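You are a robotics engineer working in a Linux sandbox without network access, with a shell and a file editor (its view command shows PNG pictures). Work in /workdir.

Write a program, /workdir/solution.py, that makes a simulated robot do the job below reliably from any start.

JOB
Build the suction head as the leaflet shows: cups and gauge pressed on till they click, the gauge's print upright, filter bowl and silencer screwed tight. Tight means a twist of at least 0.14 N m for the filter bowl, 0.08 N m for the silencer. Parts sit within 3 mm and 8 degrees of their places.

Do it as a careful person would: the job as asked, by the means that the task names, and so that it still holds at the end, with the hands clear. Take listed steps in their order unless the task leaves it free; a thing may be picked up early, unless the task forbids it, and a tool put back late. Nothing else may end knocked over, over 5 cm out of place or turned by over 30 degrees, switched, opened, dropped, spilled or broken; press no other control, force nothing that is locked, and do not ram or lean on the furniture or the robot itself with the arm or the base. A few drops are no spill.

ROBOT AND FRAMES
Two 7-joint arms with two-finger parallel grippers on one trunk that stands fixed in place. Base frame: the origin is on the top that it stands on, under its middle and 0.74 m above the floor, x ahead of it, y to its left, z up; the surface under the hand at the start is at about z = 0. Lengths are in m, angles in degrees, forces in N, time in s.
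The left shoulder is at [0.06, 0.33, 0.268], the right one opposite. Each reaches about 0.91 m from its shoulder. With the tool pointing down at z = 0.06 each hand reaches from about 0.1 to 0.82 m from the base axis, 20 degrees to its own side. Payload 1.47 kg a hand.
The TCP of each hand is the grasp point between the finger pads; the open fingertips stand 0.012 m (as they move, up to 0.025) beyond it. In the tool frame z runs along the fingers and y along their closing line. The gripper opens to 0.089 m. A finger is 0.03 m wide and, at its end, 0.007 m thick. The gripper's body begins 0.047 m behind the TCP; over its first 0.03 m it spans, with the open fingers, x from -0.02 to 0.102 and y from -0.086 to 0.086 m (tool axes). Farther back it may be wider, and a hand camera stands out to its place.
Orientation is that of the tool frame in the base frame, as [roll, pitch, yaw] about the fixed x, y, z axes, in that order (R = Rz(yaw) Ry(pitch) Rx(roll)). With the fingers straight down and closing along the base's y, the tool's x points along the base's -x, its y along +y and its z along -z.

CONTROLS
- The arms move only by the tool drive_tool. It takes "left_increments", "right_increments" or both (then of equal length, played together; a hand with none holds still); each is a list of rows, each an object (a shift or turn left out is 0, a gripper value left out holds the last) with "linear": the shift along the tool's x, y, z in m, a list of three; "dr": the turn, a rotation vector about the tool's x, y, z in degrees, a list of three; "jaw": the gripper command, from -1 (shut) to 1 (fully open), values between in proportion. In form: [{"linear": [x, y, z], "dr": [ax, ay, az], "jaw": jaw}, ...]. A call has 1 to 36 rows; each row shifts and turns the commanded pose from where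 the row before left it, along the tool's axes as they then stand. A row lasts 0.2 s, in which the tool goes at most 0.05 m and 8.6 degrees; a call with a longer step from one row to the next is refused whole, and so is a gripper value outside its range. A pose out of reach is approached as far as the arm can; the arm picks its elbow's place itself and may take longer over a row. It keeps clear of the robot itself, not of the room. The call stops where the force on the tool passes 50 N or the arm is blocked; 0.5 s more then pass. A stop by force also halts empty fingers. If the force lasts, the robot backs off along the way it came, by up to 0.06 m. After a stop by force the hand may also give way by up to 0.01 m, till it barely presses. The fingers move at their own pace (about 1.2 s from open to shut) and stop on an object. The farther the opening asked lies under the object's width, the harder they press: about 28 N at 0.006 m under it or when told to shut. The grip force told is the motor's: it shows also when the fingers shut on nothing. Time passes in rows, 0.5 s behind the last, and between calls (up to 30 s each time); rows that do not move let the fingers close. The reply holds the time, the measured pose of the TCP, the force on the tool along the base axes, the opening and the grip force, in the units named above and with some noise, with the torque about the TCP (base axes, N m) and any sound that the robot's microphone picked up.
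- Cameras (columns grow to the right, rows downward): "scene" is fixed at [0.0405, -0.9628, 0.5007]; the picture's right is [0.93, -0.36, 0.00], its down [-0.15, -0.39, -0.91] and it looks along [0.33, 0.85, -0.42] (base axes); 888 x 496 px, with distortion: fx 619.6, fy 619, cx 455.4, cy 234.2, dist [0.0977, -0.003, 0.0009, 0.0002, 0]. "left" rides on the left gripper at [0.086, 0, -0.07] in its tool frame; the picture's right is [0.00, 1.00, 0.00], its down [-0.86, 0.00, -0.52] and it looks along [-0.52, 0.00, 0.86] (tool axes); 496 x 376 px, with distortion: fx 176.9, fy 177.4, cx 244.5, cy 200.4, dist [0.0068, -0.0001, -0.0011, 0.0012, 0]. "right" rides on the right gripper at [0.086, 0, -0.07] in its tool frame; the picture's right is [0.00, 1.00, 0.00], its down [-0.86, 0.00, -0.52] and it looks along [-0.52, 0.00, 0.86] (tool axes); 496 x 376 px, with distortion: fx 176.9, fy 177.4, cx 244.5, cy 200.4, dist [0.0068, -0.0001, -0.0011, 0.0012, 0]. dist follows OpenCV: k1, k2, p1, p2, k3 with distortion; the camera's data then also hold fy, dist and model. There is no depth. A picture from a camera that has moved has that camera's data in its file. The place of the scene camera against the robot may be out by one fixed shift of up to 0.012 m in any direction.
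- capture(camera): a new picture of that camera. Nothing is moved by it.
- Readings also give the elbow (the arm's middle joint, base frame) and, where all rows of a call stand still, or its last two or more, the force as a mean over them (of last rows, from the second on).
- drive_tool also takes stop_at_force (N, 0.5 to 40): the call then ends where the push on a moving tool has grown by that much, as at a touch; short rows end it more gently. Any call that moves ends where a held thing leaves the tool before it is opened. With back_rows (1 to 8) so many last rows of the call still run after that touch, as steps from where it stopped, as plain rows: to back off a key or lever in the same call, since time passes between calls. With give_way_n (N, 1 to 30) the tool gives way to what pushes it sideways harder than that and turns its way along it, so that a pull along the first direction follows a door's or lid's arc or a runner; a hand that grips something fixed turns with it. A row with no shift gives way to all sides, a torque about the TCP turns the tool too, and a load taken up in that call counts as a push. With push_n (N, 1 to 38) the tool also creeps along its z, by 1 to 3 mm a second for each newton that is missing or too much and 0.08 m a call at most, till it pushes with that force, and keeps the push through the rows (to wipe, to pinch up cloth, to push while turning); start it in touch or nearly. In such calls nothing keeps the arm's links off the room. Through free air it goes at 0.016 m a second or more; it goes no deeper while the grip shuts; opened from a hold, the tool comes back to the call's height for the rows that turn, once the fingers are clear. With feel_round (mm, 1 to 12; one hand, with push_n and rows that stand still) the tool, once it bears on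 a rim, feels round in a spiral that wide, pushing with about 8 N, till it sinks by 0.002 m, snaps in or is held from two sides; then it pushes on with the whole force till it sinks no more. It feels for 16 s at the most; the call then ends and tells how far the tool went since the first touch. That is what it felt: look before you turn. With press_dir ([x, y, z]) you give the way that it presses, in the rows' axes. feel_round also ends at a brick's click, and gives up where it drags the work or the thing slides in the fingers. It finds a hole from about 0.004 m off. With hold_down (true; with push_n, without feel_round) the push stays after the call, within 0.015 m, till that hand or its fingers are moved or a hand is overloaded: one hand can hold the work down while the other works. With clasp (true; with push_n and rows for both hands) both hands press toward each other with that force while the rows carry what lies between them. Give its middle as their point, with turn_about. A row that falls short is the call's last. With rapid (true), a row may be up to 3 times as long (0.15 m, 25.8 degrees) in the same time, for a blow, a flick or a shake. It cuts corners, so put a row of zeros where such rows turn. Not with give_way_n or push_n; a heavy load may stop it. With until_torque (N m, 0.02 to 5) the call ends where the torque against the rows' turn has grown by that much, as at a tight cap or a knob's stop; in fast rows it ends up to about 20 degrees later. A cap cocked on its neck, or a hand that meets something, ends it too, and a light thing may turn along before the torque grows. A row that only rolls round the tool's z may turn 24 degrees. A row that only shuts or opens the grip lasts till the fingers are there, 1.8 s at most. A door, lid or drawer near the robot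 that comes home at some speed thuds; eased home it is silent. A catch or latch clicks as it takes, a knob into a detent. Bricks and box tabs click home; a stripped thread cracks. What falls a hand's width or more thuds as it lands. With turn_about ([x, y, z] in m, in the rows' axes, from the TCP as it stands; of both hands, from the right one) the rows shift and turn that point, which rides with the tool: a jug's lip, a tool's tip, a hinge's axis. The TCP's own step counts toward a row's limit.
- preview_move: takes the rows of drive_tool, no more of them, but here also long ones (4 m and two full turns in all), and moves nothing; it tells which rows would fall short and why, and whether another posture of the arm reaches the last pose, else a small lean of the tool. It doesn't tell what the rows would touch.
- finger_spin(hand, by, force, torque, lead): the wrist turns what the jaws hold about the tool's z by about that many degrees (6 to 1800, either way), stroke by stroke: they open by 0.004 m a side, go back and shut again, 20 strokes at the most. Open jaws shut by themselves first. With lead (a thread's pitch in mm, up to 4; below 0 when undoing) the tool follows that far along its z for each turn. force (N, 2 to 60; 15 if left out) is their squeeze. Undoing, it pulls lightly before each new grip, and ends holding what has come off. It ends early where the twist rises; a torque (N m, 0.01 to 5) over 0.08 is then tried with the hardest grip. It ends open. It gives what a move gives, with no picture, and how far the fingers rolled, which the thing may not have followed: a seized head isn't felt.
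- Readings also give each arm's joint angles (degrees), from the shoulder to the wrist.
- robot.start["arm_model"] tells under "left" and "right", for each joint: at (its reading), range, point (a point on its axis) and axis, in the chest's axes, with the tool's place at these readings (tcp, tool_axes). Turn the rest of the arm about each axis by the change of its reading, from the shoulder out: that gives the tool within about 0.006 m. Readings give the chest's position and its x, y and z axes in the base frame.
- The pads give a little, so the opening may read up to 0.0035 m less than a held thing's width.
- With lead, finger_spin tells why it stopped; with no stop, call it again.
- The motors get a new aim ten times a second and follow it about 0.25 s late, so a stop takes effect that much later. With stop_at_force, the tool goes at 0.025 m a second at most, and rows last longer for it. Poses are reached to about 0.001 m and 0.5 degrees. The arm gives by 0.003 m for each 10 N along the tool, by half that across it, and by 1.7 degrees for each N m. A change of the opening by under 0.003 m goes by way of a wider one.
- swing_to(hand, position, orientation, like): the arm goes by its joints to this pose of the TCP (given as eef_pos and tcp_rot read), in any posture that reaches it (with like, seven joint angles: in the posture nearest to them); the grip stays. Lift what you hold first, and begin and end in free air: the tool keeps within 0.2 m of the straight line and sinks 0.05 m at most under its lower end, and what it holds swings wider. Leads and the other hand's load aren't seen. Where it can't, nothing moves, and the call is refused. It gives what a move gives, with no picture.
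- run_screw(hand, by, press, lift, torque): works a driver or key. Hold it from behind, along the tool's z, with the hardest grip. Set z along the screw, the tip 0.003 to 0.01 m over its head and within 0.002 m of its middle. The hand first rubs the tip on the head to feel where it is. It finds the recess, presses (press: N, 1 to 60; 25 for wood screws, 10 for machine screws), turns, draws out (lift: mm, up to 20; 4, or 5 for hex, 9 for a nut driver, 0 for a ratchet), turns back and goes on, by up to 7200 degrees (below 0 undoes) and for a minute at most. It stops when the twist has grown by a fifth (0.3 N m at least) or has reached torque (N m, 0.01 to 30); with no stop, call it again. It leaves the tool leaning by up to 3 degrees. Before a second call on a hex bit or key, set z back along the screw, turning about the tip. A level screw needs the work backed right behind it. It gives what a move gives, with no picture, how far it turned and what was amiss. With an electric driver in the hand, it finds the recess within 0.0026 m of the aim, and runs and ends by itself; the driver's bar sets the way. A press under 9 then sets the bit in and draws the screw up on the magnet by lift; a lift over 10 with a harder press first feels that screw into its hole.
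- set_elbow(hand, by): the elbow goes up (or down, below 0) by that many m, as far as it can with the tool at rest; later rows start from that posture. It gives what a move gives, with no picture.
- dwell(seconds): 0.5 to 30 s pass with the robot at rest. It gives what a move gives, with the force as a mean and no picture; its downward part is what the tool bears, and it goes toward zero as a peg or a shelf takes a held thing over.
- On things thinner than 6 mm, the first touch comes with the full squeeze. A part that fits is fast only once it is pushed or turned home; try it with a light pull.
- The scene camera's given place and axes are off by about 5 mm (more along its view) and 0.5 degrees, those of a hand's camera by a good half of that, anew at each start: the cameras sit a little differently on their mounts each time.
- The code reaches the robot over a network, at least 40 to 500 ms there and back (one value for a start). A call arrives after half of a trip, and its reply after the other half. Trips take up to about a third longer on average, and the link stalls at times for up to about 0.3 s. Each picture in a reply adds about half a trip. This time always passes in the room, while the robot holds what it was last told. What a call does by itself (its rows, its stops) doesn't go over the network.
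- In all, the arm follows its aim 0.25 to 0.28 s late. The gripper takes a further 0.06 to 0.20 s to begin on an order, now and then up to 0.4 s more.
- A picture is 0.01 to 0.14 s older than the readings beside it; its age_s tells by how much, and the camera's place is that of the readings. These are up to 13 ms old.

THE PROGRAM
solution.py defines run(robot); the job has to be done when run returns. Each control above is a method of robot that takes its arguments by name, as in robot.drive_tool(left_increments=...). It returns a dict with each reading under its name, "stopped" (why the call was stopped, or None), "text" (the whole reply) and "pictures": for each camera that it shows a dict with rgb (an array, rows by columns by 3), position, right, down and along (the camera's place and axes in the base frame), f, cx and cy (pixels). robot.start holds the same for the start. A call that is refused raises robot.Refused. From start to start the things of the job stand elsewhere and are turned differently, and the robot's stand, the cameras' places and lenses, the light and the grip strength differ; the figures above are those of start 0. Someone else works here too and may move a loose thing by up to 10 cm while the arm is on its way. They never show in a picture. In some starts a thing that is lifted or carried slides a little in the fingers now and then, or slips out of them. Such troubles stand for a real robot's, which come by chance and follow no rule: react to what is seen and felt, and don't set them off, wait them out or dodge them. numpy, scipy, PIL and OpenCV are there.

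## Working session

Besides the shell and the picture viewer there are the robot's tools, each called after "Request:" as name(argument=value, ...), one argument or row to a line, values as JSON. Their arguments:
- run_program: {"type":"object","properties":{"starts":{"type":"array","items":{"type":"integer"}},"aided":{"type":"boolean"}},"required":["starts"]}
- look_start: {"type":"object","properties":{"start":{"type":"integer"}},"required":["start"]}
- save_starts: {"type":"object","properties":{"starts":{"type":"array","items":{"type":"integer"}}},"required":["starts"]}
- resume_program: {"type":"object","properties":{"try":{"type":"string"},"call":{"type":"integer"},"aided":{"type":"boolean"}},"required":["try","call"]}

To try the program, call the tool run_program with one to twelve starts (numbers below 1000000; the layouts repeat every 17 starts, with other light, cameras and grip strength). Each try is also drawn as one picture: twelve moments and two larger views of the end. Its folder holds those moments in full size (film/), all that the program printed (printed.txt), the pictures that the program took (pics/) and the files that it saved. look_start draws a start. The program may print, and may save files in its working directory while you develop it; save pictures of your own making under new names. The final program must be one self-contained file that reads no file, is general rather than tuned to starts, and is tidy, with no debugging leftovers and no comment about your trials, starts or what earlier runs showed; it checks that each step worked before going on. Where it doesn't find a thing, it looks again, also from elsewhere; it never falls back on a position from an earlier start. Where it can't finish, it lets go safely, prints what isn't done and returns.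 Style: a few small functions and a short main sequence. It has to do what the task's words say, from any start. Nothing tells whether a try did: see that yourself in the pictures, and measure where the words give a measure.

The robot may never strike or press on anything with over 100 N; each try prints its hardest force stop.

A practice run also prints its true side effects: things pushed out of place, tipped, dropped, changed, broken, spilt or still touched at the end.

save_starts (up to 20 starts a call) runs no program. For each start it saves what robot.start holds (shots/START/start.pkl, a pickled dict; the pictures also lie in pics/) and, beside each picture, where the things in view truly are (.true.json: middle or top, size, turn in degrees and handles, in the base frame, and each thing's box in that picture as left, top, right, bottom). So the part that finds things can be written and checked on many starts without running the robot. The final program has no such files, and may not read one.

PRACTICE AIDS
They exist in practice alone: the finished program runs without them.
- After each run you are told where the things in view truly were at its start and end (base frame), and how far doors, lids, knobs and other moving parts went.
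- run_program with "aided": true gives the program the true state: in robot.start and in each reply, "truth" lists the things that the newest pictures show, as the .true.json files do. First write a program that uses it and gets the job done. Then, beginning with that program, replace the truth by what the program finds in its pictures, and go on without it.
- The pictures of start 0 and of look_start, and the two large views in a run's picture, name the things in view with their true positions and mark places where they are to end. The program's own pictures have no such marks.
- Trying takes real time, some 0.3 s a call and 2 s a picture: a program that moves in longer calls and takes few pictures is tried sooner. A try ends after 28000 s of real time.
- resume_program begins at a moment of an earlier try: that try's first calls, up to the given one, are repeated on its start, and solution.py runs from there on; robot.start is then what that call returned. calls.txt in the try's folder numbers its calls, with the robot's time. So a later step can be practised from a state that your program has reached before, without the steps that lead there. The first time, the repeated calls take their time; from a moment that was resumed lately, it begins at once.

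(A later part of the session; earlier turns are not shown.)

```bash
cd /workdir; ls runs | tr '\n' ' '; ls runs/009_start2; cut -c1-170 runs/009_start2/notes.txt | head -150
```

```text
002_start13 003_start0 004_start0 005_start0 006_start0 007_start13 007_start2 007_start4 007_start5 008_start1 008_start10 008_start11 008_start12 008_start14 008_start15 008_start16 008_start3 008_start6 008_start7 008_start8 008_start9 009_start0 009_start12 009_start13 009_start2 009_start4 009_start5 009_start6 009_start9 calls.txt
film
film.png
log.pkl
notes.txt
pics
printed.txt
solution.py
58 99s calibrated [0.37, -0.27, 270.05] [1.33, 1.2, 3.96, 2.3, 1.18, -1.99, -0.21, -1.42, -2.37, 3.21, 0.82, 2.44] 0.525
58 99s loose [('small cup', 0.67), ('filter bowl', 0.53), ('filter element', 0.64), ('short sleeve', 0.81), ('long sleeve', 0.83), ('long sleeve', 0.82), ('large cup', 0.
58 99s STEP short sleeve [-55.0, 35.0, 34.5]
62 112s close short sleeve [158.7, -18.04, 0.0] score 0.802 shift [-0.374, 0.11, 0.0]
66 118s grasp [0.159, -0.018, 0.031, 117.375, 0.0] off [0.096, -0.36, -0.8] width 22.0 27.5
69 123s hold [-0.36, 0.23, -0.02, -1.61] 0.764 [-0.421, 0.185, 0.001, -0.004] 0.731
69 123s home right [0.405, -0.216, 0.065, 63.425, 0.0] twist 45.11
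70 124s aligned [-0.21, 0.32, 37.1]
71 126s lowered [0.49, -0.18, 22.4]  [0.6, -0.5, 1.1] stopped in row 3 (right hand): the force on the tool changed by as much as was asked; the commanded pose now lies on
72 140s felt [-0.51, 0.72, -5.3]  [0.7, -0.9, 1.0] stopped in row 5 (right hand): the force on the tool passed its limit at 50 N (the readings are from after the stop); t
75 143s seen -2.36 score 0.408 
75 143s STEP short sleeve [-55.0, -35.0, 34.5]
79 150s close short sleeve [276.44, -46.42, 0.0] score 0.802 shift [0.117, -0.117, 0.0]
83 156s grasp [0.276, -0.046, 0.031, 157.674, 0.0] off [-1.24, 1.32, 0.6] width 22.0 27.4
86 161s hold [-1.09, 0.63, 0.57, -0.79] 0.765 [-0.469, 0.633, 0.003, -0.002] 0.758
86 161s home right [0.335, -0.214, 0.066, 112.668, 0.0] twist 89.73
88 163s aligned [0.06, 0.27, 36.11]
89 165s lowered [0.36, 0.17, 22.11]  [-0.3, -0.7, 0.4] stopped in row 3 (right hand): the force on the tool changed by as much as was asked; the commanded pose now lies o
90 169s felt [-0.337, -0.731, -0.69]  [0.5, 0.9, -0.2] stopped in row 5 (right hand): it sank and bears again, or is held from two sides; the commanded pose is now the me
93 171s seen -2.49 score 0.411 
93 171s STEP long sleeve [-122.0, 35.0, 34.5]
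97 176s close long sleeve [390.72, -81.79, 0.0] score 0.731 shift [-0.266, -0.16, 0.0]
101 183s grasp [0.391, -0.082, 0.04, 126.884, 0.0] off [0.781, -0.308, 0.1] width 20.7 28.2
104 186s hold [-0.446, -0.515, -0.493, -0.76] 0.697 [-0.98, -0.419, -0.001, -0.004] 0.698
104 186s home right [0.406, -0.15, 0.075, 117.806, 0.0] twist 90.28
105 187s aligned [-0.05, -0.18, 50.0]
106 191s lowered [-0.448, 0.72, -0.596]  [2.8, -0.6, -0.3] stopped in row 4 (right hand): the force on the tool changed by as much as was asked; the commanded pose now li
109 194s seen 0.187 score 0.372 
109 194s STEP long sleeve [-122.0, -35.0, 34.5]
113 199s close long sleeve [348.06, 44.93, 0.0] score 0.823 shift [-0.017, -0.039, 0.0]
117 205s grasp [0.348, 0.045, 0.04, 112.466, 0.0] off [-0.562, -0.525, -0.9] width 21.7 27.8
120 209s hold [-1.17, 0.25, 0.45, -0.22] 0.736 [-0.71, 0.308, 0.008, -0.005] 0.728
120 209s home right [0.336, -0.149, 0.074, 123.479, 0.0] twist 90.18
122 211s aligned [-0.17, -0.19, 50.29]
123 214s lowered [-0.37, -0.49, 10.19]  [-0.6, 1.3, 0.5] stopped in row 4 (right hand): the force on the tool changed by as much as was asked; the commanded pose now lies
124 223s felt [-0.07, -1.49, -0.81]  [-0.6, 0.5, 0.4] stopped in row 5 (right hand): it sank and bears again, or is held from two sides; the commanded pose is now the mea
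127 226s seen -0.519 score 0.319 
127 226s STEP long sleeve [12.0, 35.0, 34.5]
131 231s close long sleeve [416.98, -10.47, 0.0] score 0.821 shift [-0.444, -0.366, 0.0]
134 237s grasp [0.417, -0.01, 0.04, 131.829, 0.0] off [0.023, -0.33, -0.3] width 20.8 27.7
137 242s hold [-0.78, -0.03, 0.52, -1.16] 0.775 [-0.055, -0.131, 0.006, -0.011] 0.726
137 242s home right [0.405, -0.282, 0.074, 52.911, 0.0] twist 45.02
140 245s aligned [-0.46, 0.02, 51.09]
141 249s lowered [-0.357, -0.183, -0.305]  [1.0, 0.6, 1.3] stopped in row 4 (right hand): the force on the tool changed by as much as was asked; the commanded pose now li
144 251s seen -0.992 score 0.34 
144 251s STEP long sleeve [12.0, -35.0, 34.5]
148 257s close long sleeve [483.01, -22.61, 0.0] score 0.826 shift [-0.093, -0.14, 0.0]
152 264s grasp [0.483, -0.023, 0.04, 96.011, 0.0] off [-0.207, 0.612, -0.8] width 21.3 28.0
155 268s hold [-0.982, 0.384, 0.73, -0.751] 0.721 [-0.098, 0.38, 0.01, -0.008] 0.682
155 268s home right [0.336, -0.282, 0.074, 69.874, 0.0] twist 59.91
156 269s aligned [0.24, -0.15, 50.19]
157 271s lowered [-0.06, -0.65, 36.19]  [-0.4, 1.2, -0.2] stopped in row 2 (right hand): the force on the tool changed by as much as was asked; the commanded pose now lie
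158 282s felt [-1.36, -1.55, -0.71]  [0.2, 0.1, 0.6] stopped in row 5 (right hand): it sank and bears again, or is held from two sides; the commanded pose is now the meas
161 285s seen 0.358 score 0.433 
161 285s STEP small cup [-55.0, 35.0, 58.0]
165 291s close small cup [280.24, -319.02, 0.0] score 0.583 shift [0.147, 0.349, 0.0]
168 296s grasp [0.28, -0.319, 0.03, 17.765, 0.0] off [1.16, -0.48, 1.1] width 29.1 27.6
171 300s hold [0.27, 0.23, -0.9, -2.03] 0.607 [-0.627, 0.251, -0.004, -0.005] 0.551
171 300s home right [0.405, -0.215, 0.089, 63.425, 0.0] twist 44.99
175 305s aligned [0.63, -0.05, 12.01]
176 307s lowered [0.03, 0.65, 7.01]  [-0.7, 0.2, -0.6] stopped in row 3 (right hand): the force on the tool changed by as much as was asked; the commanded pose now lies o
177 309s felt [0.033, 0.651, -0.293] snap [-0.6, 0.0, 0.8] stopped in row 5 (right hand): it sank and bears again, or is held from two sides; the commanded pose is now th
180 312s seen -0.724 score 0.484 
180 312s STEP small cup [-55.0, -35.0, 58.0]
184 319s close small cup [442.65, -753.71, 0.0] score 0.616 shift [-0.876, 0.089, 0.0]
188 326s grasp [0.443, -0.754, 0.03, 12.144, 0.0] off [-0.35, -0.99, 1.2] width 29.4 28.0
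192 332s hold [0.18, 0.05, -0.22, -1.63] 0.609 [0.355, 0.085, -0.0, -0.008] 0.574
192 332s home right [0.335, -0.215, 0.089, 112.668, 0.0] twist 90.05
196 337s aligned [-0.27, -0.5, 12.4]
197 339s lowered [-0.166, -0.1, 0.001] snap [-0.5, 0.2, -0.8] stopped in row 4 (right hand): the force on the tool changed by as much as was asked; the commanded pose now
200 342s seen -1.14 score 0.572 
200 342s STEP large cup [-122.0, 35.0, 72.0]
204 350s close large cup [153.88, -521.34, 0.0] score 0.588 shift [-0.369, 0.034, 0.0]
207 356s grasp [0.154, -0.521, 0.03, -3.779, 0.0] off [0.016, -0.965, 0.8] width 37.2 27.5
210 364s hold [-0.17, 1.02, 0.81, -1.81] 0.546 [0.47, 1.05, 0.01, -0.0] 0.489
210 364s home right [0.405, -0.147, 0.103, 162.806, 0.0] twist 134.82
212 367s aligned [0.44, 0.22, 12.79]
213 369s lowered [0.138, -0.978, -0.209] snap [2.8, -0.7, -1.9] stopped in row 4 (right hand): the force on the tool changed by as much as was asked; the commanded pose n
216 372s seen -1.64 score 0.574 
216 372s STEP large cup [-122.0, -35.0, 72.0]
220 380s close large cup [227.99, -568.51, 0.0] score 0.634 shift [0.083, 0.206, 0.0]
224 387s grasp [0.228, -0.569, 0.03, 5.121, 0.0] off [-0.586, 0.606, -0.3] width 37.0 27.9
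227 392s hold [0.22, -0.32, -0.07, -1.22] 0.572 [0.145, -0.288, -0.005, -0.007] 0.534
227 392s home right [0.335, -0.148, 0.102, 78.479, 0.0] twist 45.01
228 394s aligned [0.23, -0.17, 13.31]
229 396s lowered [0.23, 0.426, 0.108] snap [-0.9, 0.4, -1.1] stopped in row 4 (right hand): the force on the tool changed by as much as was asked; the commanded pose now 
232 398s seen -0.227 score 0.631 
232 398s STEP large cup [12.0, 35.0, 72.0]
236 404s close large cup [506.78, -395.4, 0.0] score 0.569 shift [-0.407, -0.085, 0.0]
239 410s grasp [0.507, -0.395, 0.03, 51.691, 0.0] off [1.72, -0.4, -0.3] width 37.1 28.2
242 413s hold [0.013, 0.089, -0.6, -0.985] 0.595 [-0.475, 0.092, -0.006, -0.009] 0.548
242 413s home right [0.405, -0.282, 0.102, 67.911, 0.0] twist 59.95
246 418s aligned [-0.3, -0.43, 12.72]
247 420s lowered [-0.7, -0.23, 7.32]  [-0.6, -0.1, 0.3] stopped in row 4 (right hand): the force on the tool changed by as much as was asked; the commanded pose now lies 
248 422s felt [-0.104, 0.371, -0.084] snap [0.3, 0.5, 0.4] stopped in row 5 (right hand): it sank and bears again, or is held from two sides; the commanded pose is now th
251 425s seen -0.415 score 0.613 
251 425s STEP large cup [12.0, -35.0, 72.0]
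255 431s close large cup [480.67, -638.11, 0.0] score 0.656 shift [-0.688, 0.129, 0.0]
259 437s grasp [0.481, -0.638, 0.03, 23.813, 0.0] off [0.926, -0.386, 0.6] width 36.2 28.1
262 442s hold [0.2, -0.3, -0.26, -1.33] 0.537 [-0.063, -0.245, -0.006, -0.006] 0.499
262 442s home right [0.335, -0.281, 0.103, 84.874, 0.0] twist 74.84
266 447s aligned [0.52, -0.05, 12.61]
267 449s lowered [0.92, 0.05, 7.81]  [-0.4, -0.1, 1.5] stopped in row 3 (right hand): the force on the tool changed by as much as was asked; the commanded pose now lies o
268 452s felt [-0.077, 0.354, -0.193] snap [-1.2, -0.3, 0.0] stopped in row 5 (right hand): it sank and bears again, or is held from two sides; the commanded pose is now 
271 455s seen -0.74 score 0.649 
271 455s STEP filter element [82.0, 28.0, 44.5]
275 461s close filter element [104.32, 32.46, 0.0] score 0.636 shift [0.346, 0.393, 0.0]
279 468s grasp [0.104, 0.032, 0.038, 143.075, 0.0] off [-0.82, -1.36, 0.4] width 23.5 27.8
282 473s hold [-0.16, 0.28, -0.26, -1.1] 0.72 [-0.503, 0.247, 0.001, -0.006] 0.7
282 473s home right [0.398, -0.353, 0.083, 41.271, 0.0] twist 45.11
286 478s aligned [-0.38, 0.28, 13.2]
287 480s lowered [0.323, 0.076, -0.801]  [-0.5, -0.8, 0.1] stopped in row 4 (right hand): the force on the tool changed by as much as was asked; the commanded pose now li
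290 483s seen -0.758 score 0.65 
290 483s STEP filter bowl [82.0, 28.0, 35.0]
294 491s close filter bowl [457.53, -260.82, 0.0] score 0.568 shift [1.58, -1.01, 0.0]
297 497s grasp [0.458, -0.261, 0.056, 175.052, 0.0] off [0.173, -0.18, -0.1] width 44.0 27.2
300 501s hold [-1.52, 0.49, 0.13, 1.03] 0.506 [-0.996, 0.52, -0.001, 0.002] 0.489
300 501s home right [0.4, -0.353, 0.091, 131.271, 0.0] twist 135.13
302 504s aligned [0.35, -0.22, 45.6]
303 507s lowered [1.35, 0.08, 7.2]  [-1.1, -0.2, -0.7] stopped in row 4 (right hand): the force on the tool changed by as much as was asked; the commanded pose now lies o
304 509s pushed [1.35, -0.72, 5.0]  [-4.6, -1.5, 5.9]
305 581s spun [-1.95, 0.98, 0.1]  ['stops so far: 1, the hardest at 50 N', 'fingers rolled: 908.0', 'strokes: 8', 'stopped: the twist at the wrist rose to the torque aske
308 583s seen 0.714 score 0.503 
308 583s STEP silencer [128.0, -32.0, 34.5]
312 590s close silencer [406.95, -448.19, 0.0] score 0.481 shift [0.142, 0.067, 0.0]
316 596s grasp [0.407, -0.448, 0.048, 101.172, 0.0] off [0.15, -1.01, 0.6] width 22.0 27.8
319 600s hold [-0.47, 0.28, 0.87, -1.39] 0.565 [-0.135, 0.176, 0.009, -0.002] 0.506
319 600s home right [0.339, -0.399, 0.083, 106.248, 0.0] twist 120.17
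322 603s aligned [-0.23, 0.18, 12.79]
323 605s lowered [-0.63, -0.12, 4.29]  [-0.4, -0.1, 1.2] stopped in row 4 (right hand): the force on the tool changed by as much as was asked; the commanded pose now lies
324 606s pushed [-0.63, -0.02, 4.29]  [-0.6, -3.5, 4.1]
325 668s spun [-0.23, 0.88, 1.49]  ['stops so far: 1, the hardest at 50 N', 'fingers rolled: 1040.0', 'strokes: 7']
326 689s spun [-0.53, 0.68, 1.09]  ['stops so far: 1, the hardest at 50 N', 'fingers rolled: 21.0', 'strokes: 2', 'stopped: the twist at the wrist rose to the torque aske
329 692s seen -1.8 score 0.487 
329 692s STEP gauge [70.0, -35.0, 34.5]
356 711s close gauge [208.76, -280.6, 0.0] score 0.744 shift [-0.221, 0.199, 0.0]
359 719s grasp [0.211, -0.283, 0.034, 138.274, 15.0] off [0.525, -0.928, -0.091] width 39.5 27.3
363 727s aside [203.12, -92.09, 0.0] [0.207, -0.091, 0.034, 195.074, 14.9]
369 735s close gauge [203.24, -92.26, 0.0] score 0.552 shift [0.119, -0.173, 0.0]
372 742s grasp [0.203, -0.092, 0.034, 253.97, 0.0] off [0.158, -0.642, 0.7] width 39.3 27.6
375 748s hold [-1.18, 0.67, 0.94, -4.16] 0.759 [-0.65, 0.739, 0.004, 0.002] 0.585
375 748s home right [0.335, -0.341, 0.069, 312.802, 0.0] twist 315.0
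376 749s aligned [-0.22, 0.05, 15.2]
377 751s lowered [0.18, -0.25, 8.7]  [-0.3, 0.8, 1.0] stopped in row 4 (right hand): the force on the tool changed by as much as was asked; the commanded pose now lies on
378 754s felt [0.685, 0.25, -0.604] snap [-3.1, -1.8, 1.1] stopped in row 5 (right hand): it sank and bears again, or is held from two sides; the commanded pose is now th
381 756s seen -0.466 score 0.533 -90.95
```

```bash
cd /workdir; python - <<'E'
import pickle
s,calls=pickle.load(open('runs/009_start2/log.pkl','rb'))
import json
print(json.dumps(s['arm_model'],default=lambda x:x.tolist()))
print(s.keys())
print(s['text'])
E
```

```text
{"left": {"at": [44.93, 4.62, 4.42, 102.03, -0.37, 73.36, -130.55], "range": [[-175.0, 175.0], [-116.0, 118.0], [-175.0, 175.0], [-3.0, 181.0], [-175.0, 175.0], [-95.0, 178.0], [-175.0, 175.0]], "point": [[0.06, 0.33, 0.0], [0.06, 0.33, 0.0], [0.0767, 0.3133, 0.2921], [0.1108, 0.2736, 0.2879], [0.339, 0.0078, 0.2641], [0.339, 0.0078, 0.2641], [0.3884, -0.05, 0.1671]], "axis": [[0.0, 0.0, -1.0], [0.7063, 0.7079, 0.0], [-0.0571, 0.0569, -0.9967], [0.7585, 0.6516, -0.0062], [-0.623, 0.7279, 0.2863], [0.7597, 0.6502, 0.0], [0.0, 0.0, 1.0]], "slides": [false, false, false, false, false, false, false], "tcp": [0.3884, -0.05, 0.0173], "tool_axes": [[-1.0, -0.0001, 0.0], [-0.0001, 1.0, 0.0], [0.0, 0.0, -1.0]]}, "right": {"at": [-53.38, -24.44, 13.27, 118.51, 5.47, 85.37, 138.3], "range": [[-175.0, 175.0], [-116.0, 118.0], [-175.0, 175.0], [-3.0, 181.0], [-175.0, 175.0], [-95.0, 178.0], [-175.0, 175.0]], "point": [[0.06, -0.33, 0.0], [0.06, -0.33, 0.0], [-0.0123, -0.2327, 0.2668], [0.0251, -0.2629, 0.2879], [0.2896, -0.4886, 0.3372], [0.2896, -0.4886, 0.3372], [0.3463, -0.5391, 0.2402]], "axis": [[0.0, 0.0, 1.0], [0.8026, 0.5966, 0.0], [-0.2468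, 0.332, 0.9104], [0.6565, 0.7484, -0.095], [0.7442, -0.6631, -0.0808], [0.6652, 0.7466, 0.0], [0.0, 0.0, -1.0]], "slides": [false, false, false, false, false, false, false], "tcp": [0.3463, -0.5392, 0.0904], "tool_axes": [[-1.0, 0.0, 0.0], [0.0, 1.0, 0.0], [0.0, 0.0, -1.0]]}}
dict_keys(['stopped', 'text', 'clock', 'left_eef_pos', 'left_tcp_rot', 'left_contact_force', 'left_ft_torque', 'left_width', 'left_grip_force', 'left_joint angles', 'left_elbow', 'right_eef_pos', 'right_tcp_rot', 'right_contact_force', 'right_ft_torque', 'right_width', 'right_grip_force', 'right_joint angles', 'right_elbow', 'chest position', 'chest axes', 'truth', 'pictures', 'arm_model'])
clock: 0.0
left_eef_pos: [0.3882, -0.0498, 0.2852]
left_tcp_rot: [180.0, 0.0, 180.0]
left_contact_force: [0.7, -0.5, -0.4]
left_ft_torque: [-0.01, -0.01, 0.0]
left_width: 0.0888
left_grip_force: 0.1
left_joint angles: [44.9, 4.6, 4.4, 102.0, -0.4, 73.4, -130.6]
left_elbow: [0.1134, 0.2761, 0.5553]
right_eef_pos: [0.3463, -0.5391, 0.3584]
right_tcp_rot: [180.0, 0.0, 180.0]
right_contact_force: [0.5, -0.2, 0.5]
right_ft_torque: [0.01, -0.02, -0.02]
right_width: 0.0888
right_grip_force: 0.1
right_joint angles: [-53.4, -24.4, 13.3, 118.5, 5.5, 85.4, 138.3]
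right_elbow: [0.0242, -0.2623, 0.5561]
chest position: [-0.0002, -0.0, 0.268]
chest axes: [[1.0, 0.0, 0.0], [0.0, 1.0, 0.0], [0.0, 0.0, 1.0]]
```

View /workdir/start0/pics/000_scene.png

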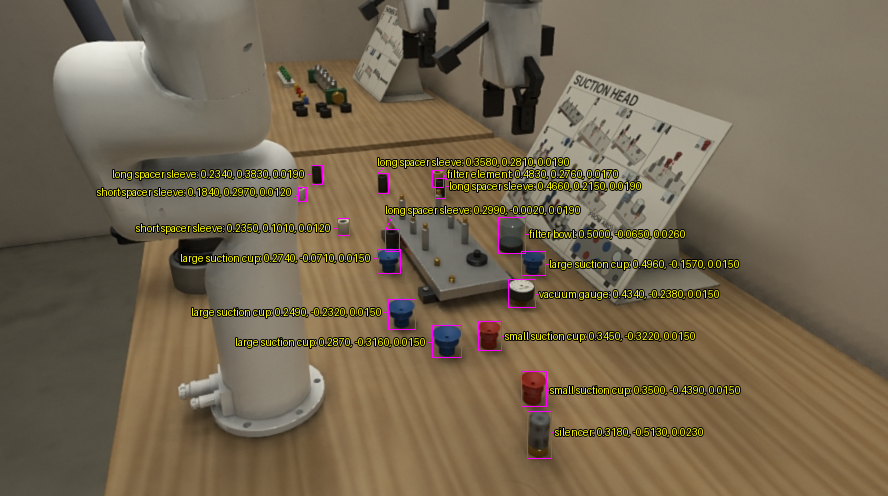

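```bash
cd /workdir; cat > dev/show.py <<'E'
import sys,pickle,glob,numpy as np,re
np.set_printoptions(suppress=True,linewidth=220,precision=3)
run,a,b=sys.argv[1],int(sys.argv[2]),int(sys.argv[3])
s,calls=pickle.load(open(f'/workdir/runs/{run}/log.pkl','rb'))
for i in range(a,min(b,len(calls))):
    n,kw,r=calls[i]
    side=kw.get('hand') or kw.get('camera') or ('left' if 'left_increments' in kw else 'right')
    rows=kw.get(side+'_increments',[])
    opt={k:v for k,v in kw.items() if 'incr' not in k and k not in('hand','camera')}
    if n=='preview_move' or 'refused' in r:
        print(i+1,n[:7],side[0],len(rows),(r.get('text') or r.get('refused')).replace('\n',' | ')[:int(sys.argv[4]) if len(sys.argv)>4 else 200]);continue
    if n=='capture': print(i+1,'capture',side[0]);continue
    extra=[l for l in r['text'].split('\n') if not re.match(r'(clock|left_|right_|chest|stops so)',l)]
    print(i+1,n[:5],side[0],len(rows),opt or '',np.array(r[side+'_eef_pos']),np.round(r[side+'_tcp_rot']),'q',np.round(r[side+'_joint angles']).astype(int),'w',r[side+'_width'],' | '.join(extra)[:int(sys.argv[4]) if len(sys.argv)>4 else 200])
E
grep -n "TROUBLE\|LOST\|STOPPED\|HEARD\|REFUSED\|aside" runs/009_start13/notes.txt | cut -c1-200; for s in 0 4 5 12; do echo == $s; grep "TROUBLE\|LOST\|STOPPED\|HEARD\|REFUSED\|aside" runs/009_start$s/notes.txt | cut -c1-160; done
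```

```text
6:78 144s aside [176.54, -21.4, 0.0] [0.18, -0.023, 0.031, 152.474, 15.0]
25:129 227s aside [163.44, -34.21, 0.0] [0.16, -0.04, 0.039, 62.7, 29.4]
26:131 230s STOPPED None True
27:547 230s TROUBLE no hand can get at the part
28:549 388s STOPPED None True
47:730 476s TROUBLE no hand can get at the part
48:732 520s STOPPED None True
50:1222 520s TROUBLE no hand can get at the part
51:1224 707s STOPPED None True
54:1231 713s TROUBLE the part isn't where it was
55:1233 716s STOPPED None True
== 0
274 146s LOST there is no place for the short sleeve
274 146s TROUBLE no hand can get at the part
306 238s aside [302.13, 176.03, 0.0] [0.305, 0.174, 0.04, 147.6, 15.1]
342 291s TROUBLE no hand can get at the part
350 302s TROUBLE no hand can get at the part
361 314s TROUBLE no hand can get at the part
555 754s aside [220.76, -67.91, 0.0] [0.221, -0.068, 0.035, 133.399, -0.1]
== 4
248 109s LOST there is no place for the short sleeve
637 109s TROUBLE no hand can get at the part
730 208s aside [175.71, 21.73, 0.0] [0.179, 0.016, 0.038, 118.25, 30.1]
== 5
339 496s aside [255.98, -138.97, 0.0] [0.251, -0.137, 0.037, 341.4, 29.9]
387 547s STOPPED stopped in row 1 (left hand): the held thing left the tool; the commanded pose is now the measured one False
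390 555s aside [285.74, -139.13, 0.0] [0.292, -0.136, 0.05, 204.001, 30.4]
396 563s TROUBLE the part isn't where it was
513 775s LOST no filter bowl is to be seen
549 807s aside [290.84, -166.02, 0.0] [0.289, -0.163, 0.047, 304.153, 15.3]
== 12
208 262s aside [200.61, -25.82, 0.0] [0.203, -0.027, 0.03, 156.325, 14.7]
258 336s aside [183.5, -18.5, 0.0] [0.181, -0.017, 0.033, 336.65, 14.6]
343 442s STOPPED stopped in row 10 (right hand): the held thing left the tool; the commanded pose is now the measured one False
343 442s HEARD thud
345 445s TROUBLE the part has slipped out
386 512s TROUBLE the part isn't where it was
514 695s LOST no filter element is to be seen
549 816s aside [203.06, -88.33, 0.0] [0.206, -0.086, 0.049, 224.9, 15.0]
```

```bash
cd /workdir; python dev/show.py 009_start13 116 137 420; echo; python dev/show.py 009_start13 545 553 420
```

```text
117 preview r 32 right hand would fall short: row 22, 23, 24, 25, 26, 27, 28, 29, 30, 31, 32 (row 22: the arm would meet the other arm; short by 0.017 m and 5.0 degrees; no clear posture reaches the last pose from here)
118 preview l 12 left hand would fall short: row 12 (row 12: the arm would meet the robot's body; short by 0.013 m and 0.0 degrees; no clear posture reaches the last pose from here)
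119 preview l 14 every row is in reach
120 drive l 17  [0.125 0.447 0.103] [180.  30.  30.] q [ 12 -60 -62 164 -42  95  25] w 0.0337 left joints allow a turn about the tool's z of: [230.0, -220.0]
121 drive l 1  [0.125 0.447 0.103] [-180.   30.   30.] q [ 12 -60 -62 164 -42  95  25] w 0.0337 left joints allow a turn about the tool's z of: [230.0, -220.0]
122 capture l
123 drive l 1  [0.107 0.438 0.069] [-180.   30.   30.] q [  8 -59 -67 169 -49  91  24] w 0.0337 left joints allow a turn about the tool's z of: [120.0, -180.0]
124 drive l 1 {'stop_at_force': 8} [0.093 0.43  0.038] [180.  30.  29.] q [  5 -57 -74 173 -57  86  23] w 0.0337 left joints allow a turn about the tool's z of: [10.0, -100.0]
125 drive l 1  [0.093 0.43  0.039] [180.  30.  29.] q [  5 -57 -74 173 -57  86  23] w 0.0201 left joints allow a turn about the tool's z of: [10.0, -100.0]
126 drive l 2  [0.125 0.45  0.104] [-180.   30.   30.] q [ 12 -59 -62 164 -42  95  24] w 0.0201 left joints allow a turn about the tool's z of: [230.0, -220.0]
127 preview l 27 every row is in reach
128 drive l 34  [ 0.161 -0.041  0.065] [-180.   29. -117.] q [106  19 -23 124 -10  64 -28] w 0.0201 left joints allow a turn about the tool's z of: [150.0, -220.0]
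129 drive l 4 {'stop_at_force': 3} [ 0.16  -0.04   0.039] [-180.   29. -117.] q [105  22 -22 125 -10  60 -28] w 0.0201 left joints allow a turn about the tool's z of: [160.0, -200.0] | stopped in row 4 (left hand): the force on the tool changed by as much as was asked; the commanded pose now lies on the row's line, as far along as the tool got
130 drive l 1  [ 0.161 -0.039  0.038] [-180.   29. -117.] q [105  22 -22 125 -10  60 -28] w 0.0335 left joints allow a turn about the tool's z of: [160.0, -200.0]
131 drive l 3  [ 0.159 -0.043  0.045] [-180.   29. -117.] q [105  22 -22 124 -10  61 -28] w 0.0335 left hand out of reach, approached as far as the arm can: row 1 (row 1: the arm would meet the other arm; short by 0.037 m and 0.0 degrees) | left joints allow a turn about the tool's z of: [150.0, -80.0]
132 preview l 12 left hand would fall short: row 1, 2 (row 1: the arm would meet the other arm; short by 0.129 m and 0.0 degrees; another posture of the arm reaches the last pose)
133 preview l 28 left hand would fall short: row 1, 2, 3, 4 (row 1: the arm would meet the other arm; short by 0.129 m and 0.0 degrees; another posture of the arm reaches the last pose)
134 preview l 10 left hand would fall short: row 1, 2 (row 1: the arm would meet the other arm; short by 0.129 m and 0.0 degrees; another posture of the arm reaches the last pose)
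135 preview l 14 left hand would fall short: row 1, 2 (row 1: the arm would meet the other arm; short by 0.129 m and 0.0 degrees; another posture of the arm reaches the last pose)
136 preview l 30 left hand would fall short: row 1, 2, 3, 4 (row 1: the arm would meet the other arm; short by 0.129 m and 0.0 degrees; another posture of the arm reaches the last pose)
137 preview l 26 left hand would fall short: row 1, 2, 3, 4 (row 1: the arm would meet the other arm; short by 0.129 m and 0.0 degrees; another posture of the arm reaches the last pose)

546 preview l 23 left hand would fall short: row 1, 2 (row 1: the arm would meet the other arm; short by 0.129 m and 0.0 degrees; another posture of the arm reaches the last pose)
547 preview r 32 right hand would fall short: row 18, 19, 20, 21, 22, 23, 24, 25, 26, 27, 28, 29, 30, 31, 32 (row 18: the arm would meet the other arm; short by 0.022 m and 10.0 degrees; another posture of the arm reaches the last pose)
548 drive l 1  [ 0.159 -0.043  0.045] [-180.   29. -117.] q [105  22 -22 124 -10  61 -28] w 0.0335 left joints allow a turn about the tool's z of: [150.0, -80.0]
549 drive l 3  [ 0.159 -0.043  0.045] [-180.   29. -117.] q [105  22 -22 124 -10  61 -28] w 0.0335 left hand out of reach, approached as far as the arm can: row 1 (row 1: the arm would meet the other arm; short by 0.043 m and 0.0 degrees) | left joints allow a turn about the tool's z of: [150.0, -80.0]
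550 preview l 15 left hand would fall short: row 1, 2 (row 1: the arm would meet the other arm; short by 0.129 m and 0.0 degrees; another posture of the arm reaches the last pose)
551 preview l 15 left hand would fall short: row 1, 2 (row 1: the arm would meet the other arm; short by 0.129 m and 0.0 degrees; another posture of the arm reaches the last pose)
552 preview l 15 left hand would fall short: row 1, 2 (row 1: the arm would meet the other arm; short by 0.129 m and 0.0 degrees; another posture of the arm reaches the last pose)
553 preview l 15 left hand would fall short: row 1, 2 (row 1: the arm would meet the other arm; short by 0.129 m and 0.0 degrees; another posture of the arm reaches the last pose)
```

```bash
cd /workdir; head -8 runs/009_start0/notes.txt | cut -c1-160; python dev/show.py 009_start0 52 84 330
```

```text
58 98s calibrated [0.37, -0.07, 269.96] [-2.57, 3.13, 0.69, -6.54, 1.27, 3.08, 0.74, -0.22, 2.47, -2.35, -2.15, -1.79] 0.606
58 98s loose [('long sleeve', 0.79), ('filter element', 0.75), ('long sleeve', 0.8), ('long sleeve', 0.78), ('short sleeve', 0.81), ('long sleeve', 0.81), ('sho
58 98s STEP short sleeve [-55.0, 35.0, 34.5]
62 112s close short sleeve [234.31, 101.64, 0.0] score 0.651 shift [0.129, -0.026, 0.0]
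67 118s grasp [0.234, 0.102, 0.031, 113.025, 0.0] off [0.29, 1.26, 0.6] width 21.0 27.5
70 122s hold [-1.17, 0.33, 0.11, -0.68] 0.718 [-1.12, 0.34, 0.0, -0.0] 0.71
70 122s home right [0.405, -0.015, 0.066, 117.413, 0.0] twist 75.03
71 123s aligned [0.04, 0.19, 36.79]
53 preview r 12 every row is in reach
54 drive r 12  [ 0.181 -0.122  0.231] [-180.   -0.   30.] q [ 71 -50  -9 156  -8  74  38] w 0.0886 right joints allow a turn about the tool's z of: [210.0, -280.0]
55 capture r
56 preview r 23 every row is in reach
57 drive r 23  [ 0.452 -0.413  0.23 ] [-180.   -0. -102.] q [ 22 -15 -32 130  -9  63  98] w 0.0886 right joints allow a turn about the tool's z of: [80.0, -310.0]
58 capture r
59 preview r 19 every row is in reach
60 drive r 19  [0.234 0.103 0.107] [180.   0. -67.] q [ 55   9  13 127  -3  44 137] w 0.0886 right joints allow a turn about the tool's z of: [40.0, -350.0]
61 drive r 1  [0.234 0.102 0.107] [180.   0. -67.] q [ 55   9  13 127  -3  44 137] w 0.0333 right joints allow a turn about the tool's z of: [40.0, -350.0]
62 capture r
63 drive r 1  [0.234 0.103 0.066] [180.   0. -67.] q [ 56  15  12 128  -5  38 138] w 0.0333 right joints allow a turn about the tool's z of: [40.0, -350.0]
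64 drive r 1  [0.234 0.1   0.065] [180.   0. -67.] q [ 56  14  12 129  -5  37 138] w 0.0333 right joints allow a turn about the tool's z of: [40.0, -350.0]
65 drive r 1  [0.235 0.101 0.067] [-180.    0.  -67.] q [ 56  14  12 129  -6  37 139] w 0.0333 right joints allow a turn about the tool's z of: [40.0, -350.0]
66 drive r 1 {'stop_at_force': 8} [0.234 0.103 0.031] [180.  -0. -67.] q [ 59  19   9 129  -5  32 139] w 0.0333 right joints allow a turn about the tool's z of: [80.0, -350.0]
67 drive r 1  [0.235 0.103 0.032] [180.  -0. -67.] q [ 59  19   9 129  -5  32 139] w 0.021 right joints allow a turn about the tool's z of: [80.0, -350.0]
68 preview r 11 every row is in reach
69 drive r 13  [ 0.404 -0.014  0.109] [-180.   -0.  -62.] q [ 43   9   0 127   0  44 105] w 0.021 right joints allow a turn about the tool's z of: [70.0, -280.0]
70 capture r
71 drive r 1  [ 0.406 -0.015  0.103] [-180.   -0.  -62.] q [ 42  10   0 127   0  43 105] w 0.021 right joints allow a turn about the tool's z of: [70.0, -320.0]
72 drive r 4 {'stop_at_force': 5} [ 0.405 -0.014  0.066] [-180.   -0.  -62.] q [ 42  14   0 129   0  37 105] w 0.021 right joints allow a turn about the tool's z of: [80.0, -320.0] | stopped in row 4 (right hand): the force on the tool changed by as much as was asked; the commanded pose now lies on the row's line, as far along as the tool got
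73 drive r 1  [ 0.405 -0.015  0.066] [180.   0. -62.] q [ 42  14   0 128   0  37 104] w 0.0338 right joints allow a turn about the tool's z of: [80.0, -320.0]
74 drive r 3  [ 0.404 -0.016  0.177] [-180.    0.  -62.] q [ 42   2   1 123   0  54 105] w 0.0338 right joints allow a turn about the tool's z of: [70.0, -280.0]
75 capture r
76 preview r 15 right hand would fall short: row 12, 13, 14, 15 (row 12: the arm would meet the other arm; short by 0.034 m and 1.0 degrees; no clear posture reaches the last pose from here; it does with the tool turned by [-1.0, 15.0, 0.0] degrees about the base axes)
77 preview r 15 right hand would fall short: row 12, 13, 14, 15 (row 12: the arm would meet the other arm; short by 0.041 m and 0.0 degrees; no clear posture reaches the last pose from here; it does with the tool turned by [3.0, 15.0, 0.0] degrees about the base axes)
78 preview r 15 right hand would fall short: row 11, 12, 13, 14, 15 (row 11: the arm would meet the other arm; short by 0.018 m and 2.0 degrees; no clear posture reaches the last pose from here; it does with the tool turned by [3.0, 15.0, 0.0] degrees about the base axes)
79 preview r 15 right hand would fall short: row 11, 12, 13, 14, 15 (row 11: the arm would meet the other arm; short by 0.014 m and 1.0 degrees; no clear posture reaches the last pose from here; it does with the tool turned by [-5.0, 14.0, 0.0] degrees about the base axes)
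80 preview r 15 right hand would fall short: row 11, 12, 13, 14, 15 (row 11: the arm would meet the other arm; short by 0.015 m and 2.0 degrees; no clear posture reaches the last pose from here; it does with the tool turned by [-1.0, 15.0, 0.0] degrees about the base axes)
81 preview r 17 right hand would fall short: row 13, 14, 15, 16, 17 (row 13: the arm would meet the other arm; short by 0.025 m and 5.0 degrees; no clear posture reaches the last pose from here; it does with the tool turned by [14.0, 5.0, 0.0] degrees about the base axes)
82 preview r 19 right hand would fall short: row 15, 16, 17, 18, 19 (row 15: the arm would meet the other arm; short by 0.028 m and 6.0 degrees; no clear posture reaches the last pose from here; it does with the tool turned by [12.0, 8.0, 0.0] degrees about the base axes)
83 preview r 21 right hand would fall short: row 17, 18, 19, 20, 21 (row 17: the arm would meet the other arm; short by 0.025 m and 6.0 degrees; no clear posture reaches the last pose from here; it does with the tool turned by [-1.0, 15.0, 0.0] degrees about the base axes)
84 preview r 24 right hand would fall short: row 20, 21, 22, 23, 24 (row 20: the arm would meet the other arm; short by 0.01 m and 3.0 degrees; no clear posture reaches the last pose from here; it does with the tool turned by [13.0, 27.0, 0.0] degrees about the base axes)
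```

```bash
cd /workdir; python dev/show.py 009_start0 84 274 300 | awk '$2!="preview" || NR%25==0' | head -40; echo; python dev/show.py 009_start0 274 350 260 | awk '$2!="preview" || NR%5==0' | head -40
```

```text
100 drive r 14  [0.198 0.279 0.102] [180.  15. -56.] q [ 62  32  15  99   6  40 126] w 0.0338 right joints allow a turn about the tool's z of: [60.0, -190.0]
101 drive r 1  [0.199 0.278 0.102] [180.  15. -56.] q [ 62  32  15  99   6  40 126] w 0.0338 right joints allow a turn about the tool's z of: [60.0, -190.0]
102 capture r
103 drive r 1  [0.191 0.288 0.066] [180.  15. -56.] q [ 63  37  14  98   5  36 126] w 0.0338 right joints allow a turn about the tool's z of: [60.0, -180.0]
104 drive r 1 {'stop_at_force': 8} [0.184 0.295 0.031] [180.  15. -56.] q [ 64  41  14  97   5  33 126] w 0.0338 right joints allow a turn about the tool's z of: [20.0, -90.0]
105 drive r 1  [0.185 0.295 0.032] [180.  15. -56.] q [ 64  41  14  97   5  33 126] w 0.0217 right joints allow a turn about the tool's z of: [30.0, -100.0]
106 drive r 2  [0.195 0.276 0.106] [-180.   15.  -56.] q [ 62  31  14 100   6  40 126] w 0.0217 right joints allow a turn about the tool's z of: [60.0, -190.0]
109 preview r 14 right hand would fall short: row 1, 2 (row 1: the arm would meet the other arm; short by 0.01 m and 0.0 degrees; another posture of the arm reaches the last pose)
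134 preview r 27 right hand would fall short: row 1, 2 (row 1: the arm would meet the other arm; short by 0.01 m and 0.0 degrees; another posture of the arm reaches the last pose)
159 preview r 32 right hand would fall short: row 1, 2, 5, 6, 7, 8, 9, 10, 11, 12, 13, 14, 15, 16, 17, 18, 19, 20, 21, 22, 23, 24, 25, 26, 27, 28, 29, 30, 31, 32 (row 1: the arm would meet the other arm; short by 0.01 m and 0.0 degrees; another posture of the arm reaches the last pose)
184 preview r 32 right hand would fall short: row 1, 2 (row 1: the arm would meet the other arm; short by 0.01 m and 0.0 degrees; another posture of the arm reaches the last pose)
209 preview r 12 right hand would fall short: row 1, 2 (row 1: the arm would meet the other arm; short by 0.01 m and 0.0 degrees; another posture of the arm reaches the last pose)
234 preview r 12 right hand would fall short: row 1, 2 (row 1: the arm would meet the other arm; short by 0.01 m and 0.0 degrees; another posture of the arm reaches the last pose)
259 preview r 20 right hand would fall short: row 1, 2 (row 1: the arm would meet the other arm; short by 0.01 m and 0.0 degrees; another posture of the arm reaches the last pose)

275 drive r 1  [0.196 0.277 0.106] [-180.   15.  -56.] q [ 62  31  14 100   6  40 126] w 0.034 right joints allow a turn about the tool's z of: [60.0, -190.0]
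276 drive r 2  [0.205 0.261 0.173] [-180.   15.  -56.] q [ 60  23  15 100   8  48 125] w 0.034 right joints allow a turn about the tool's z of: [20.0, -120.0]
278 drive r 36  [ 0.131 -0.589  0.301] [-180.   -0.  165.] q [-23 -54 -33 139 -26  90 151] w 0.034 right joints allow a turn about the tool's z of: [120.0, -360.0]
279 drive r 1  [ 0.131 -0.589  0.301] [-180.   -0.  165.] q [-23 -54 -33 139 -26  90 151] w 0.034 right joints allow a turn about the tool's z of: [120.0, -360.0]
281 drive l 30  [0.469 0.214 0.115] [180.  -0.  44.] q [ 37   1 -21 136   0  43  60] w 0.0888 left joints allow a turn about the tool's z of: [230.0, -110.0]
282 drive l 1  [0.468 0.215 0.115] [180.  -0.  44.] q [ 37   1 -21 136   0  43  60] w 0.0331 left joints allow a turn about the tool's z of: [230.0, -110.0]
283 capture l
284 drive l 1  [0.467 0.215 0.074] [-180.    0.   44.] q [ 36   7 -20 138   4  36  57] w 0.0331 left joints allow a turn about the tool's z of: [230.0, -120.0]
285 drive l 1 {'stop_at_force': 8} [0.466 0.215 0.039] [180.  -0.  44.] q [ 36  12 -19 139   7  30  55] w 0.0331 left joints allow a turn about the tool's z of: [240.0, -160.0]
286 drive l 1  [0.466 0.215 0.039] [180.  -0.  44.] q [ 36  12 -19 139   7  30  55] w 0.0204 left joints allow a turn about the tool's z of: [240.0, -160.0]
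288 drive l 14  [0.402 0.05  0.134] [180.   0.  -9.] q [ 47   2  -8 131   1  47  30] w 0.0204 left joints allow a turn about the tool's z of: [200.0, -140.0]
289 capture l
290 drive l 1  [0.406 0.052 0.123] [180.   0.  -9.] q [ 47   4  -8 132   1  45  29] w 0.0204 left joints allow a turn about the tool's z of: [200.0, -140.0]
291 drive l 4 {'stop_at_force': 5} [0.406 0.053 0.073] [180.   0.  -9.] q [ 52  10 -13 134   4  37  27] w 0.0204 left joints allow a turn about the tool's z of: [210.0, -150.0] | stopped in row 4 (left hand): the force on the tool changed by as much as was asked; the commanded pose now lies on the row's line, as far along as the tool got
292 drive l 1  [0.406 0.053 0.073] [180.   0.  -9.] q [ 52  10 -13 134   4  37  27] w 0.0335 left joints allow a turn about the tool's z of: [210.0, -150.0]
293 drive l 3  [0.405 0.054 0.175] [-180.    0.   -9.] q [ 51  -2 -12 128  -1  54  30] w 0.0335 left joints allow a turn about the tool's z of: [200.0, -140.0]
294 capture l
296 drive l 14  [0.259 0.378 0.113] [-180.   15.  -13.] q [ 25 -39 -35 164 -27  68   1] w 0.0335 left joints allow a turn about the tool's z of: [220.0, -260.0]
297 drive l 1  [0.259 0.378 0.113] [-180.   15.  -13.] q [ 25 -39 -35 164 -27  68   1] w 0.0335 left joints allow a turn about the tool's z of: [220.0, -260.0]
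298 capture l
299 drive l 1  [0.245 0.38  0.072] [180.  15. -13.] q [ 24 -35 -39 169 -31  59   1] w 0.0335 left joints allow a turn about the tool's z of: [200.0, -230.0]
300 drive l 1  [0.247 0.38  0.073] [-180.   15.  -13.] q [ 24 -35 -39 169 -31  59   1] w 0.0335 left joints allow a turn about the tool's z of: [200.0, -230.0]
301 drive l 1 {'stop_at_force': 8} [0.237 0.384 0.04 ] [-180.   15.  -13.] q [ 24 -28 -42 172 -34  49   1] w 0.0335 left joints allow a turn about the tool's z of: [200.0, -190.0]
302 drive l 1  [0.238 0.384 0.04 ] [180.  15. -13.] q [ 24 -28 -43 172 -34  49   0] w 0.0214 left joints allow a turn about the tool's z of: [200.0, -190.0]
303 drive l 2  [0.255 0.377 0.112] [-180.   15.  -13.] q [ 25 -40 -35 165 -28  68   2] w 0.0214 left joints allow a turn about the tool's z of: [220.0, -260.0]
304 preview l 11 every row is in reach
305 drive l 13  [0.305 0.174 0.069] [180.  15. -32.] q [ 49  -6 -17 151  -2  50   2] w 0.0214 left joints allow a turn about the tool's z of: [180.0, -170.0]
306 drive l 4 {'stop_at_force': 3} [0.305 0.174 0.04 ] [180.  15. -32.] q [ 49  -1 -17 152   0  44   0] w 0.0214 left joints allow a turn about the tool's z of: [170.0, -170.0] | stopped in row 4 (left hand): the force on the tool changed by as much as was asked; the commanded pose now lies on the row's line, as far along as the tool got
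307 drive l 1  [0.306 0.174 0.04 ] [180.  15. -32.] q [ 49   0 -17 152   0  44   0] w 0.0333 left joints allow a turn about the tool's z of: [170.0, -170.0]
308 drive l 3  [0.335 0.157 0.169] [180.  15. -32.] q [ 48 -12 -15 138  -3  69   3] w 0.0333 left joints allow a turn about the tool's z of: [180.0, -170.0]
309 preview l 9 every row is in reach
310 drive l 9  [0.359 0.28  0.118] [180.   0. -24.] q [ 36 -25 -27 158 -16  46  -3] w 0.0333 left joints allow a turn about the tool's z of: [210.0, -230.0]
311 drive l 1  [0.359 0.28  0.118] [180.   0. -24.] q [ 35 -25 -27 158 -16  46  -3] w 0.0333 left joints allow a turn about the tool's z of: [210.0, -230.0]
312 capture l
313 drive l 1  [0.358 0.281 0.075] [180.   0. -24.] q [ 36 -17 -30 161 -15  35  -4] w 0.0333 left joints allow a turn about the tool's z of: [210.0, -190.0]
314 drive l 1 {'stop_at_force': 8} [0.359 0.281 0.039] [-180.    0.  -24.] q [ 38  -9 -32 163 -10  25  -8] w 0.0333 left joints allow a turn about the tool's z of: [210.0, -190.0]
315 drive l 1  [0.359 0.281 0.039] [180.  -0. -24.] q [ 38  -9 -32 163 -11  24  -8] w 0.0216 left joints allow a turn about the tool's z of: [210.0, -190.0]
317 drive l 12  [0.333 0.052 0.129] [-180.   -0.  -30.] q [ 51  -7  -6 142  -1  45  16] w 0.0216 left joints allow a turn about the tool's z of: [190.0, -160.0]
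318 capture l
319 drive l 1  [0.337 0.052 0.125] [-180.    0.  -30.] q [ 51  -6  -6 142  -1  44  16] w 0.0216 left joints allow a turn about the tool's z of: [190.0, -160.0]
```

```bash
cd /workdir; python dev/show.py 009_start5 378 392 330; echo; python dev/show.py 009_start12 337 346 330
```

```text
379 drive l 19  [0.124 0.457 0.119] [-180.   30.   63.] q [  62   51 -124  161   29   87  -32] w 0.0501 left joints allow a turn about the tool's z of: [170.0, -250.0]
380 drive l 1  [0.125 0.457 0.119] [-180.   30.   63.] q [  62   51 -124  161   29   87  -32] w 0.056 left joints allow a turn about the tool's z of: [170.0, -250.0]
381 capture l
382 drive l 1  [0.115 0.44  0.084] [-180.   30.   63.] q [  64   49 -120  167   33   81  -32] w 0.056 left joints allow a turn about the tool's z of: [170.0, -250.0]
383 drive l 1 {'stop_at_force': 8} [0.108 0.425 0.054] [-180.   30.   63.] q [  66   47 -116  172   38   75  -32] w 0.056 left joints allow a turn about the tool's z of: [10.0, -30.0]
384 drive l 1  [0.108 0.425 0.054] [180.  30.  63.] q [  66   47 -116  172   38   75  -32] w 0.043 left joints allow a turn about the tool's z of: [10.0, -30.0]
385 drive l 2  [0.124 0.457 0.12 ] [-180.   30.   63.] q [  62   51 -124  161   29   87  -33] w 0.0373 left joints allow a turn about the tool's z of: [170.0, -250.0]
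386 preview l 21 every row is in reach
387 drive l 26  [0.124 0.457 0.12 ] [-180.   30.   63.] q [  62   51 -124  161   29   88  -33] w 0.0 left joints allow a turn about the tool's z of: [170.0, -250.0] | stopped in row 1 (left hand): the held thing left the tool; the commanded pose is now the measured one
388 preview l 21 every row is in reach
389 drive l 25  [ 0.291 -0.137  0.08 ] [180.  30.  24.] q [110  67 -82 105  86 102  33] w 0.0 left joints allow a turn about the tool's z of: [210.0, -120.0]
390 drive l 4 {'stop_at_force': 3} [ 0.292 -0.136  0.05 ] [180.  30.  24.] q [109  68 -78 105  88 100  32] w 0.0 left joints allow a turn about the tool's z of: [210.0, -30.0]
391 drive l 1  [ 0.292 -0.136  0.05 ] [180.  30.  24.] q [109  68 -78 106  88 100  32] w 0.0566 left joints allow a turn about the tool's z of: [210.0, -30.0]
392 drive l 3  [ 0.348 -0.11   0.157] [-180.   30.   24.] q [101  62 -87  97  78 110  33] w 0.0566 left joints allow a turn about the tool's z of: [210.0, -140.0]

338 capture r
339 drive r 1  [0.486 0.075 0.072] [180.  -0. -31.] q [ 80  43 -45  96  35  56  54] w 0.0354 right joints allow a turn about the tool's z of: [130.0, -280.0]
340 drive r 1 {'stop_at_force': 8} [0.486 0.075 0.039] [-180.   -0.  -32.] q [ 79  46 -43  97  38  52  52] w 0.0354 right joints allow a turn about the tool's z of: [130.0, -280.0]
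341 drive r 1  [0.485 0.075 0.039] [-180.    0.  -32.] q [ 79  46 -43  97  38  53  52] w 0.0222 right joints allow a turn about the tool's z of: [130.0, -280.0]
342 preview r 12 every row is in reach
343 drive r 14  [ 0.428 -0.085  0.171] [179.   0. -62.] q [117  -6 -82 128  -7  54 102] w 0.0002 right joints allow a turn about the tool's z of: [70.0, -320.0] | heard: thud | stopped in row 10 (right hand): the held thing left the tool; the commanded pose is now the measured one
344 preview r 7 every row is in reach
345 drive r 7  [ 0.398 -0.146  0.104] [-180.    0.  -61.] q [103 -17 -75 144 -24  43 108] w 0.0002 right joints allow a turn about the tool's z of: [80.0, -310.0]
346 drive r 1  [ 0.398 -0.145  0.104] [-180.    0.  -61.] q [103 -17 -75 144 -24  43 108] w 0.0347 right joints allow a turn about the tool's z of: [80.0, -310.0]
```

```bash
cd /workdir; cat > dev/jumps.py <<'E'
import sys,pickle,glob,numpy as np
np.set_printoptions(suppress=True,linewidth=220,precision=3)
for f in sorted(glob.glob(f'/workdir/runs/{sys.argv[1]}_start*/log.pkl')):
    s,calls=pickle.load(open(f,'rb'))
    print(f)
    if len(sys.argv)>2: print(s['truth'])
    seen={}
    for i,(n,kw,r) in enumerate([(0,0,s)]+calls):
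        for t in r.get('truth') or []:
            p=np.array(t.get('middle',t.get('top')))
            if p[2]>0.04 and 'plate' not in t['name']: continue
            L=seen.setdefault(t['name'],[])
            if not any(np.linalg.norm(p-q)<0.002 for q in L):
                L.append(p)
                if i>62: print('   ',i,t['name'],p,t.get('turn'),t.get('size'))
E
python dev/jumps.py 009 2>&1 | cut -c1-200 | head -60; python - <<'E'
import pickle
s,calls=pickle.load(open('/workdir/runs/009_start12/log.pkl','rb'))
for t in s['truth'][:4]: print(t)
print([t['name'] for t in s['truth']])
E
```

```text
/workdir/runs/009_start0/log.pkl
Traceback (most recent call last):
  File "/workdir/dev/jumps.py", line 11, in <module>
    if p[2]>0.04 and 'plate' not in t['name']: continue
       ~^^^
IndexError: too many indices for array: array is 0-dimensional, but 1 were indexed
{'name': 'long spacer sleeve', 'centre': [0.248, 0.066, 0.019], 'size': [0.02, 0.02, 0.037], 'yaw': -39.0, 'tilt': 0, 'foot_top_z': [0.0, 0.037]}
{'name': 'long spacer sleeve', 'centre': [0.291, -0.079, 0.019], 'size': [0.02, 0.02, 0.037], 'yaw': -90.0, 'tilt': 0, 'foot_top_z': [0.0, 0.037]}
{'name': 'short spacer sleeve', 'centre': [0.496, 0.24, 0.012], 'size': [0.02, 0.02, 0.023], 'yaw': -67.0, 'tilt': 0, 'foot_top_z': [0.0, 0.023]}
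{'name': 'short spacer sleeve', 'centre': [0.545, 0.247, 0.012], 'size': [0.02, 0.02, 0.023], 'yaw': 105.0, 'tilt': 0, 'foot_top_z': [0.0, 0.023]}
['long spacer sleeve', 'long spacer sleeve', 'short spacer sleeve', 'short spacer sleeve', 'long spacer sleeve', 'long spacer sleeve', 'filter element', 'large suction cup', 'large suction cup', 'large suction cup', 'small suction cup', 'small suction cup', 'filter bowl', 'silencer', 'vacuum gauge', 'leaflet']
```

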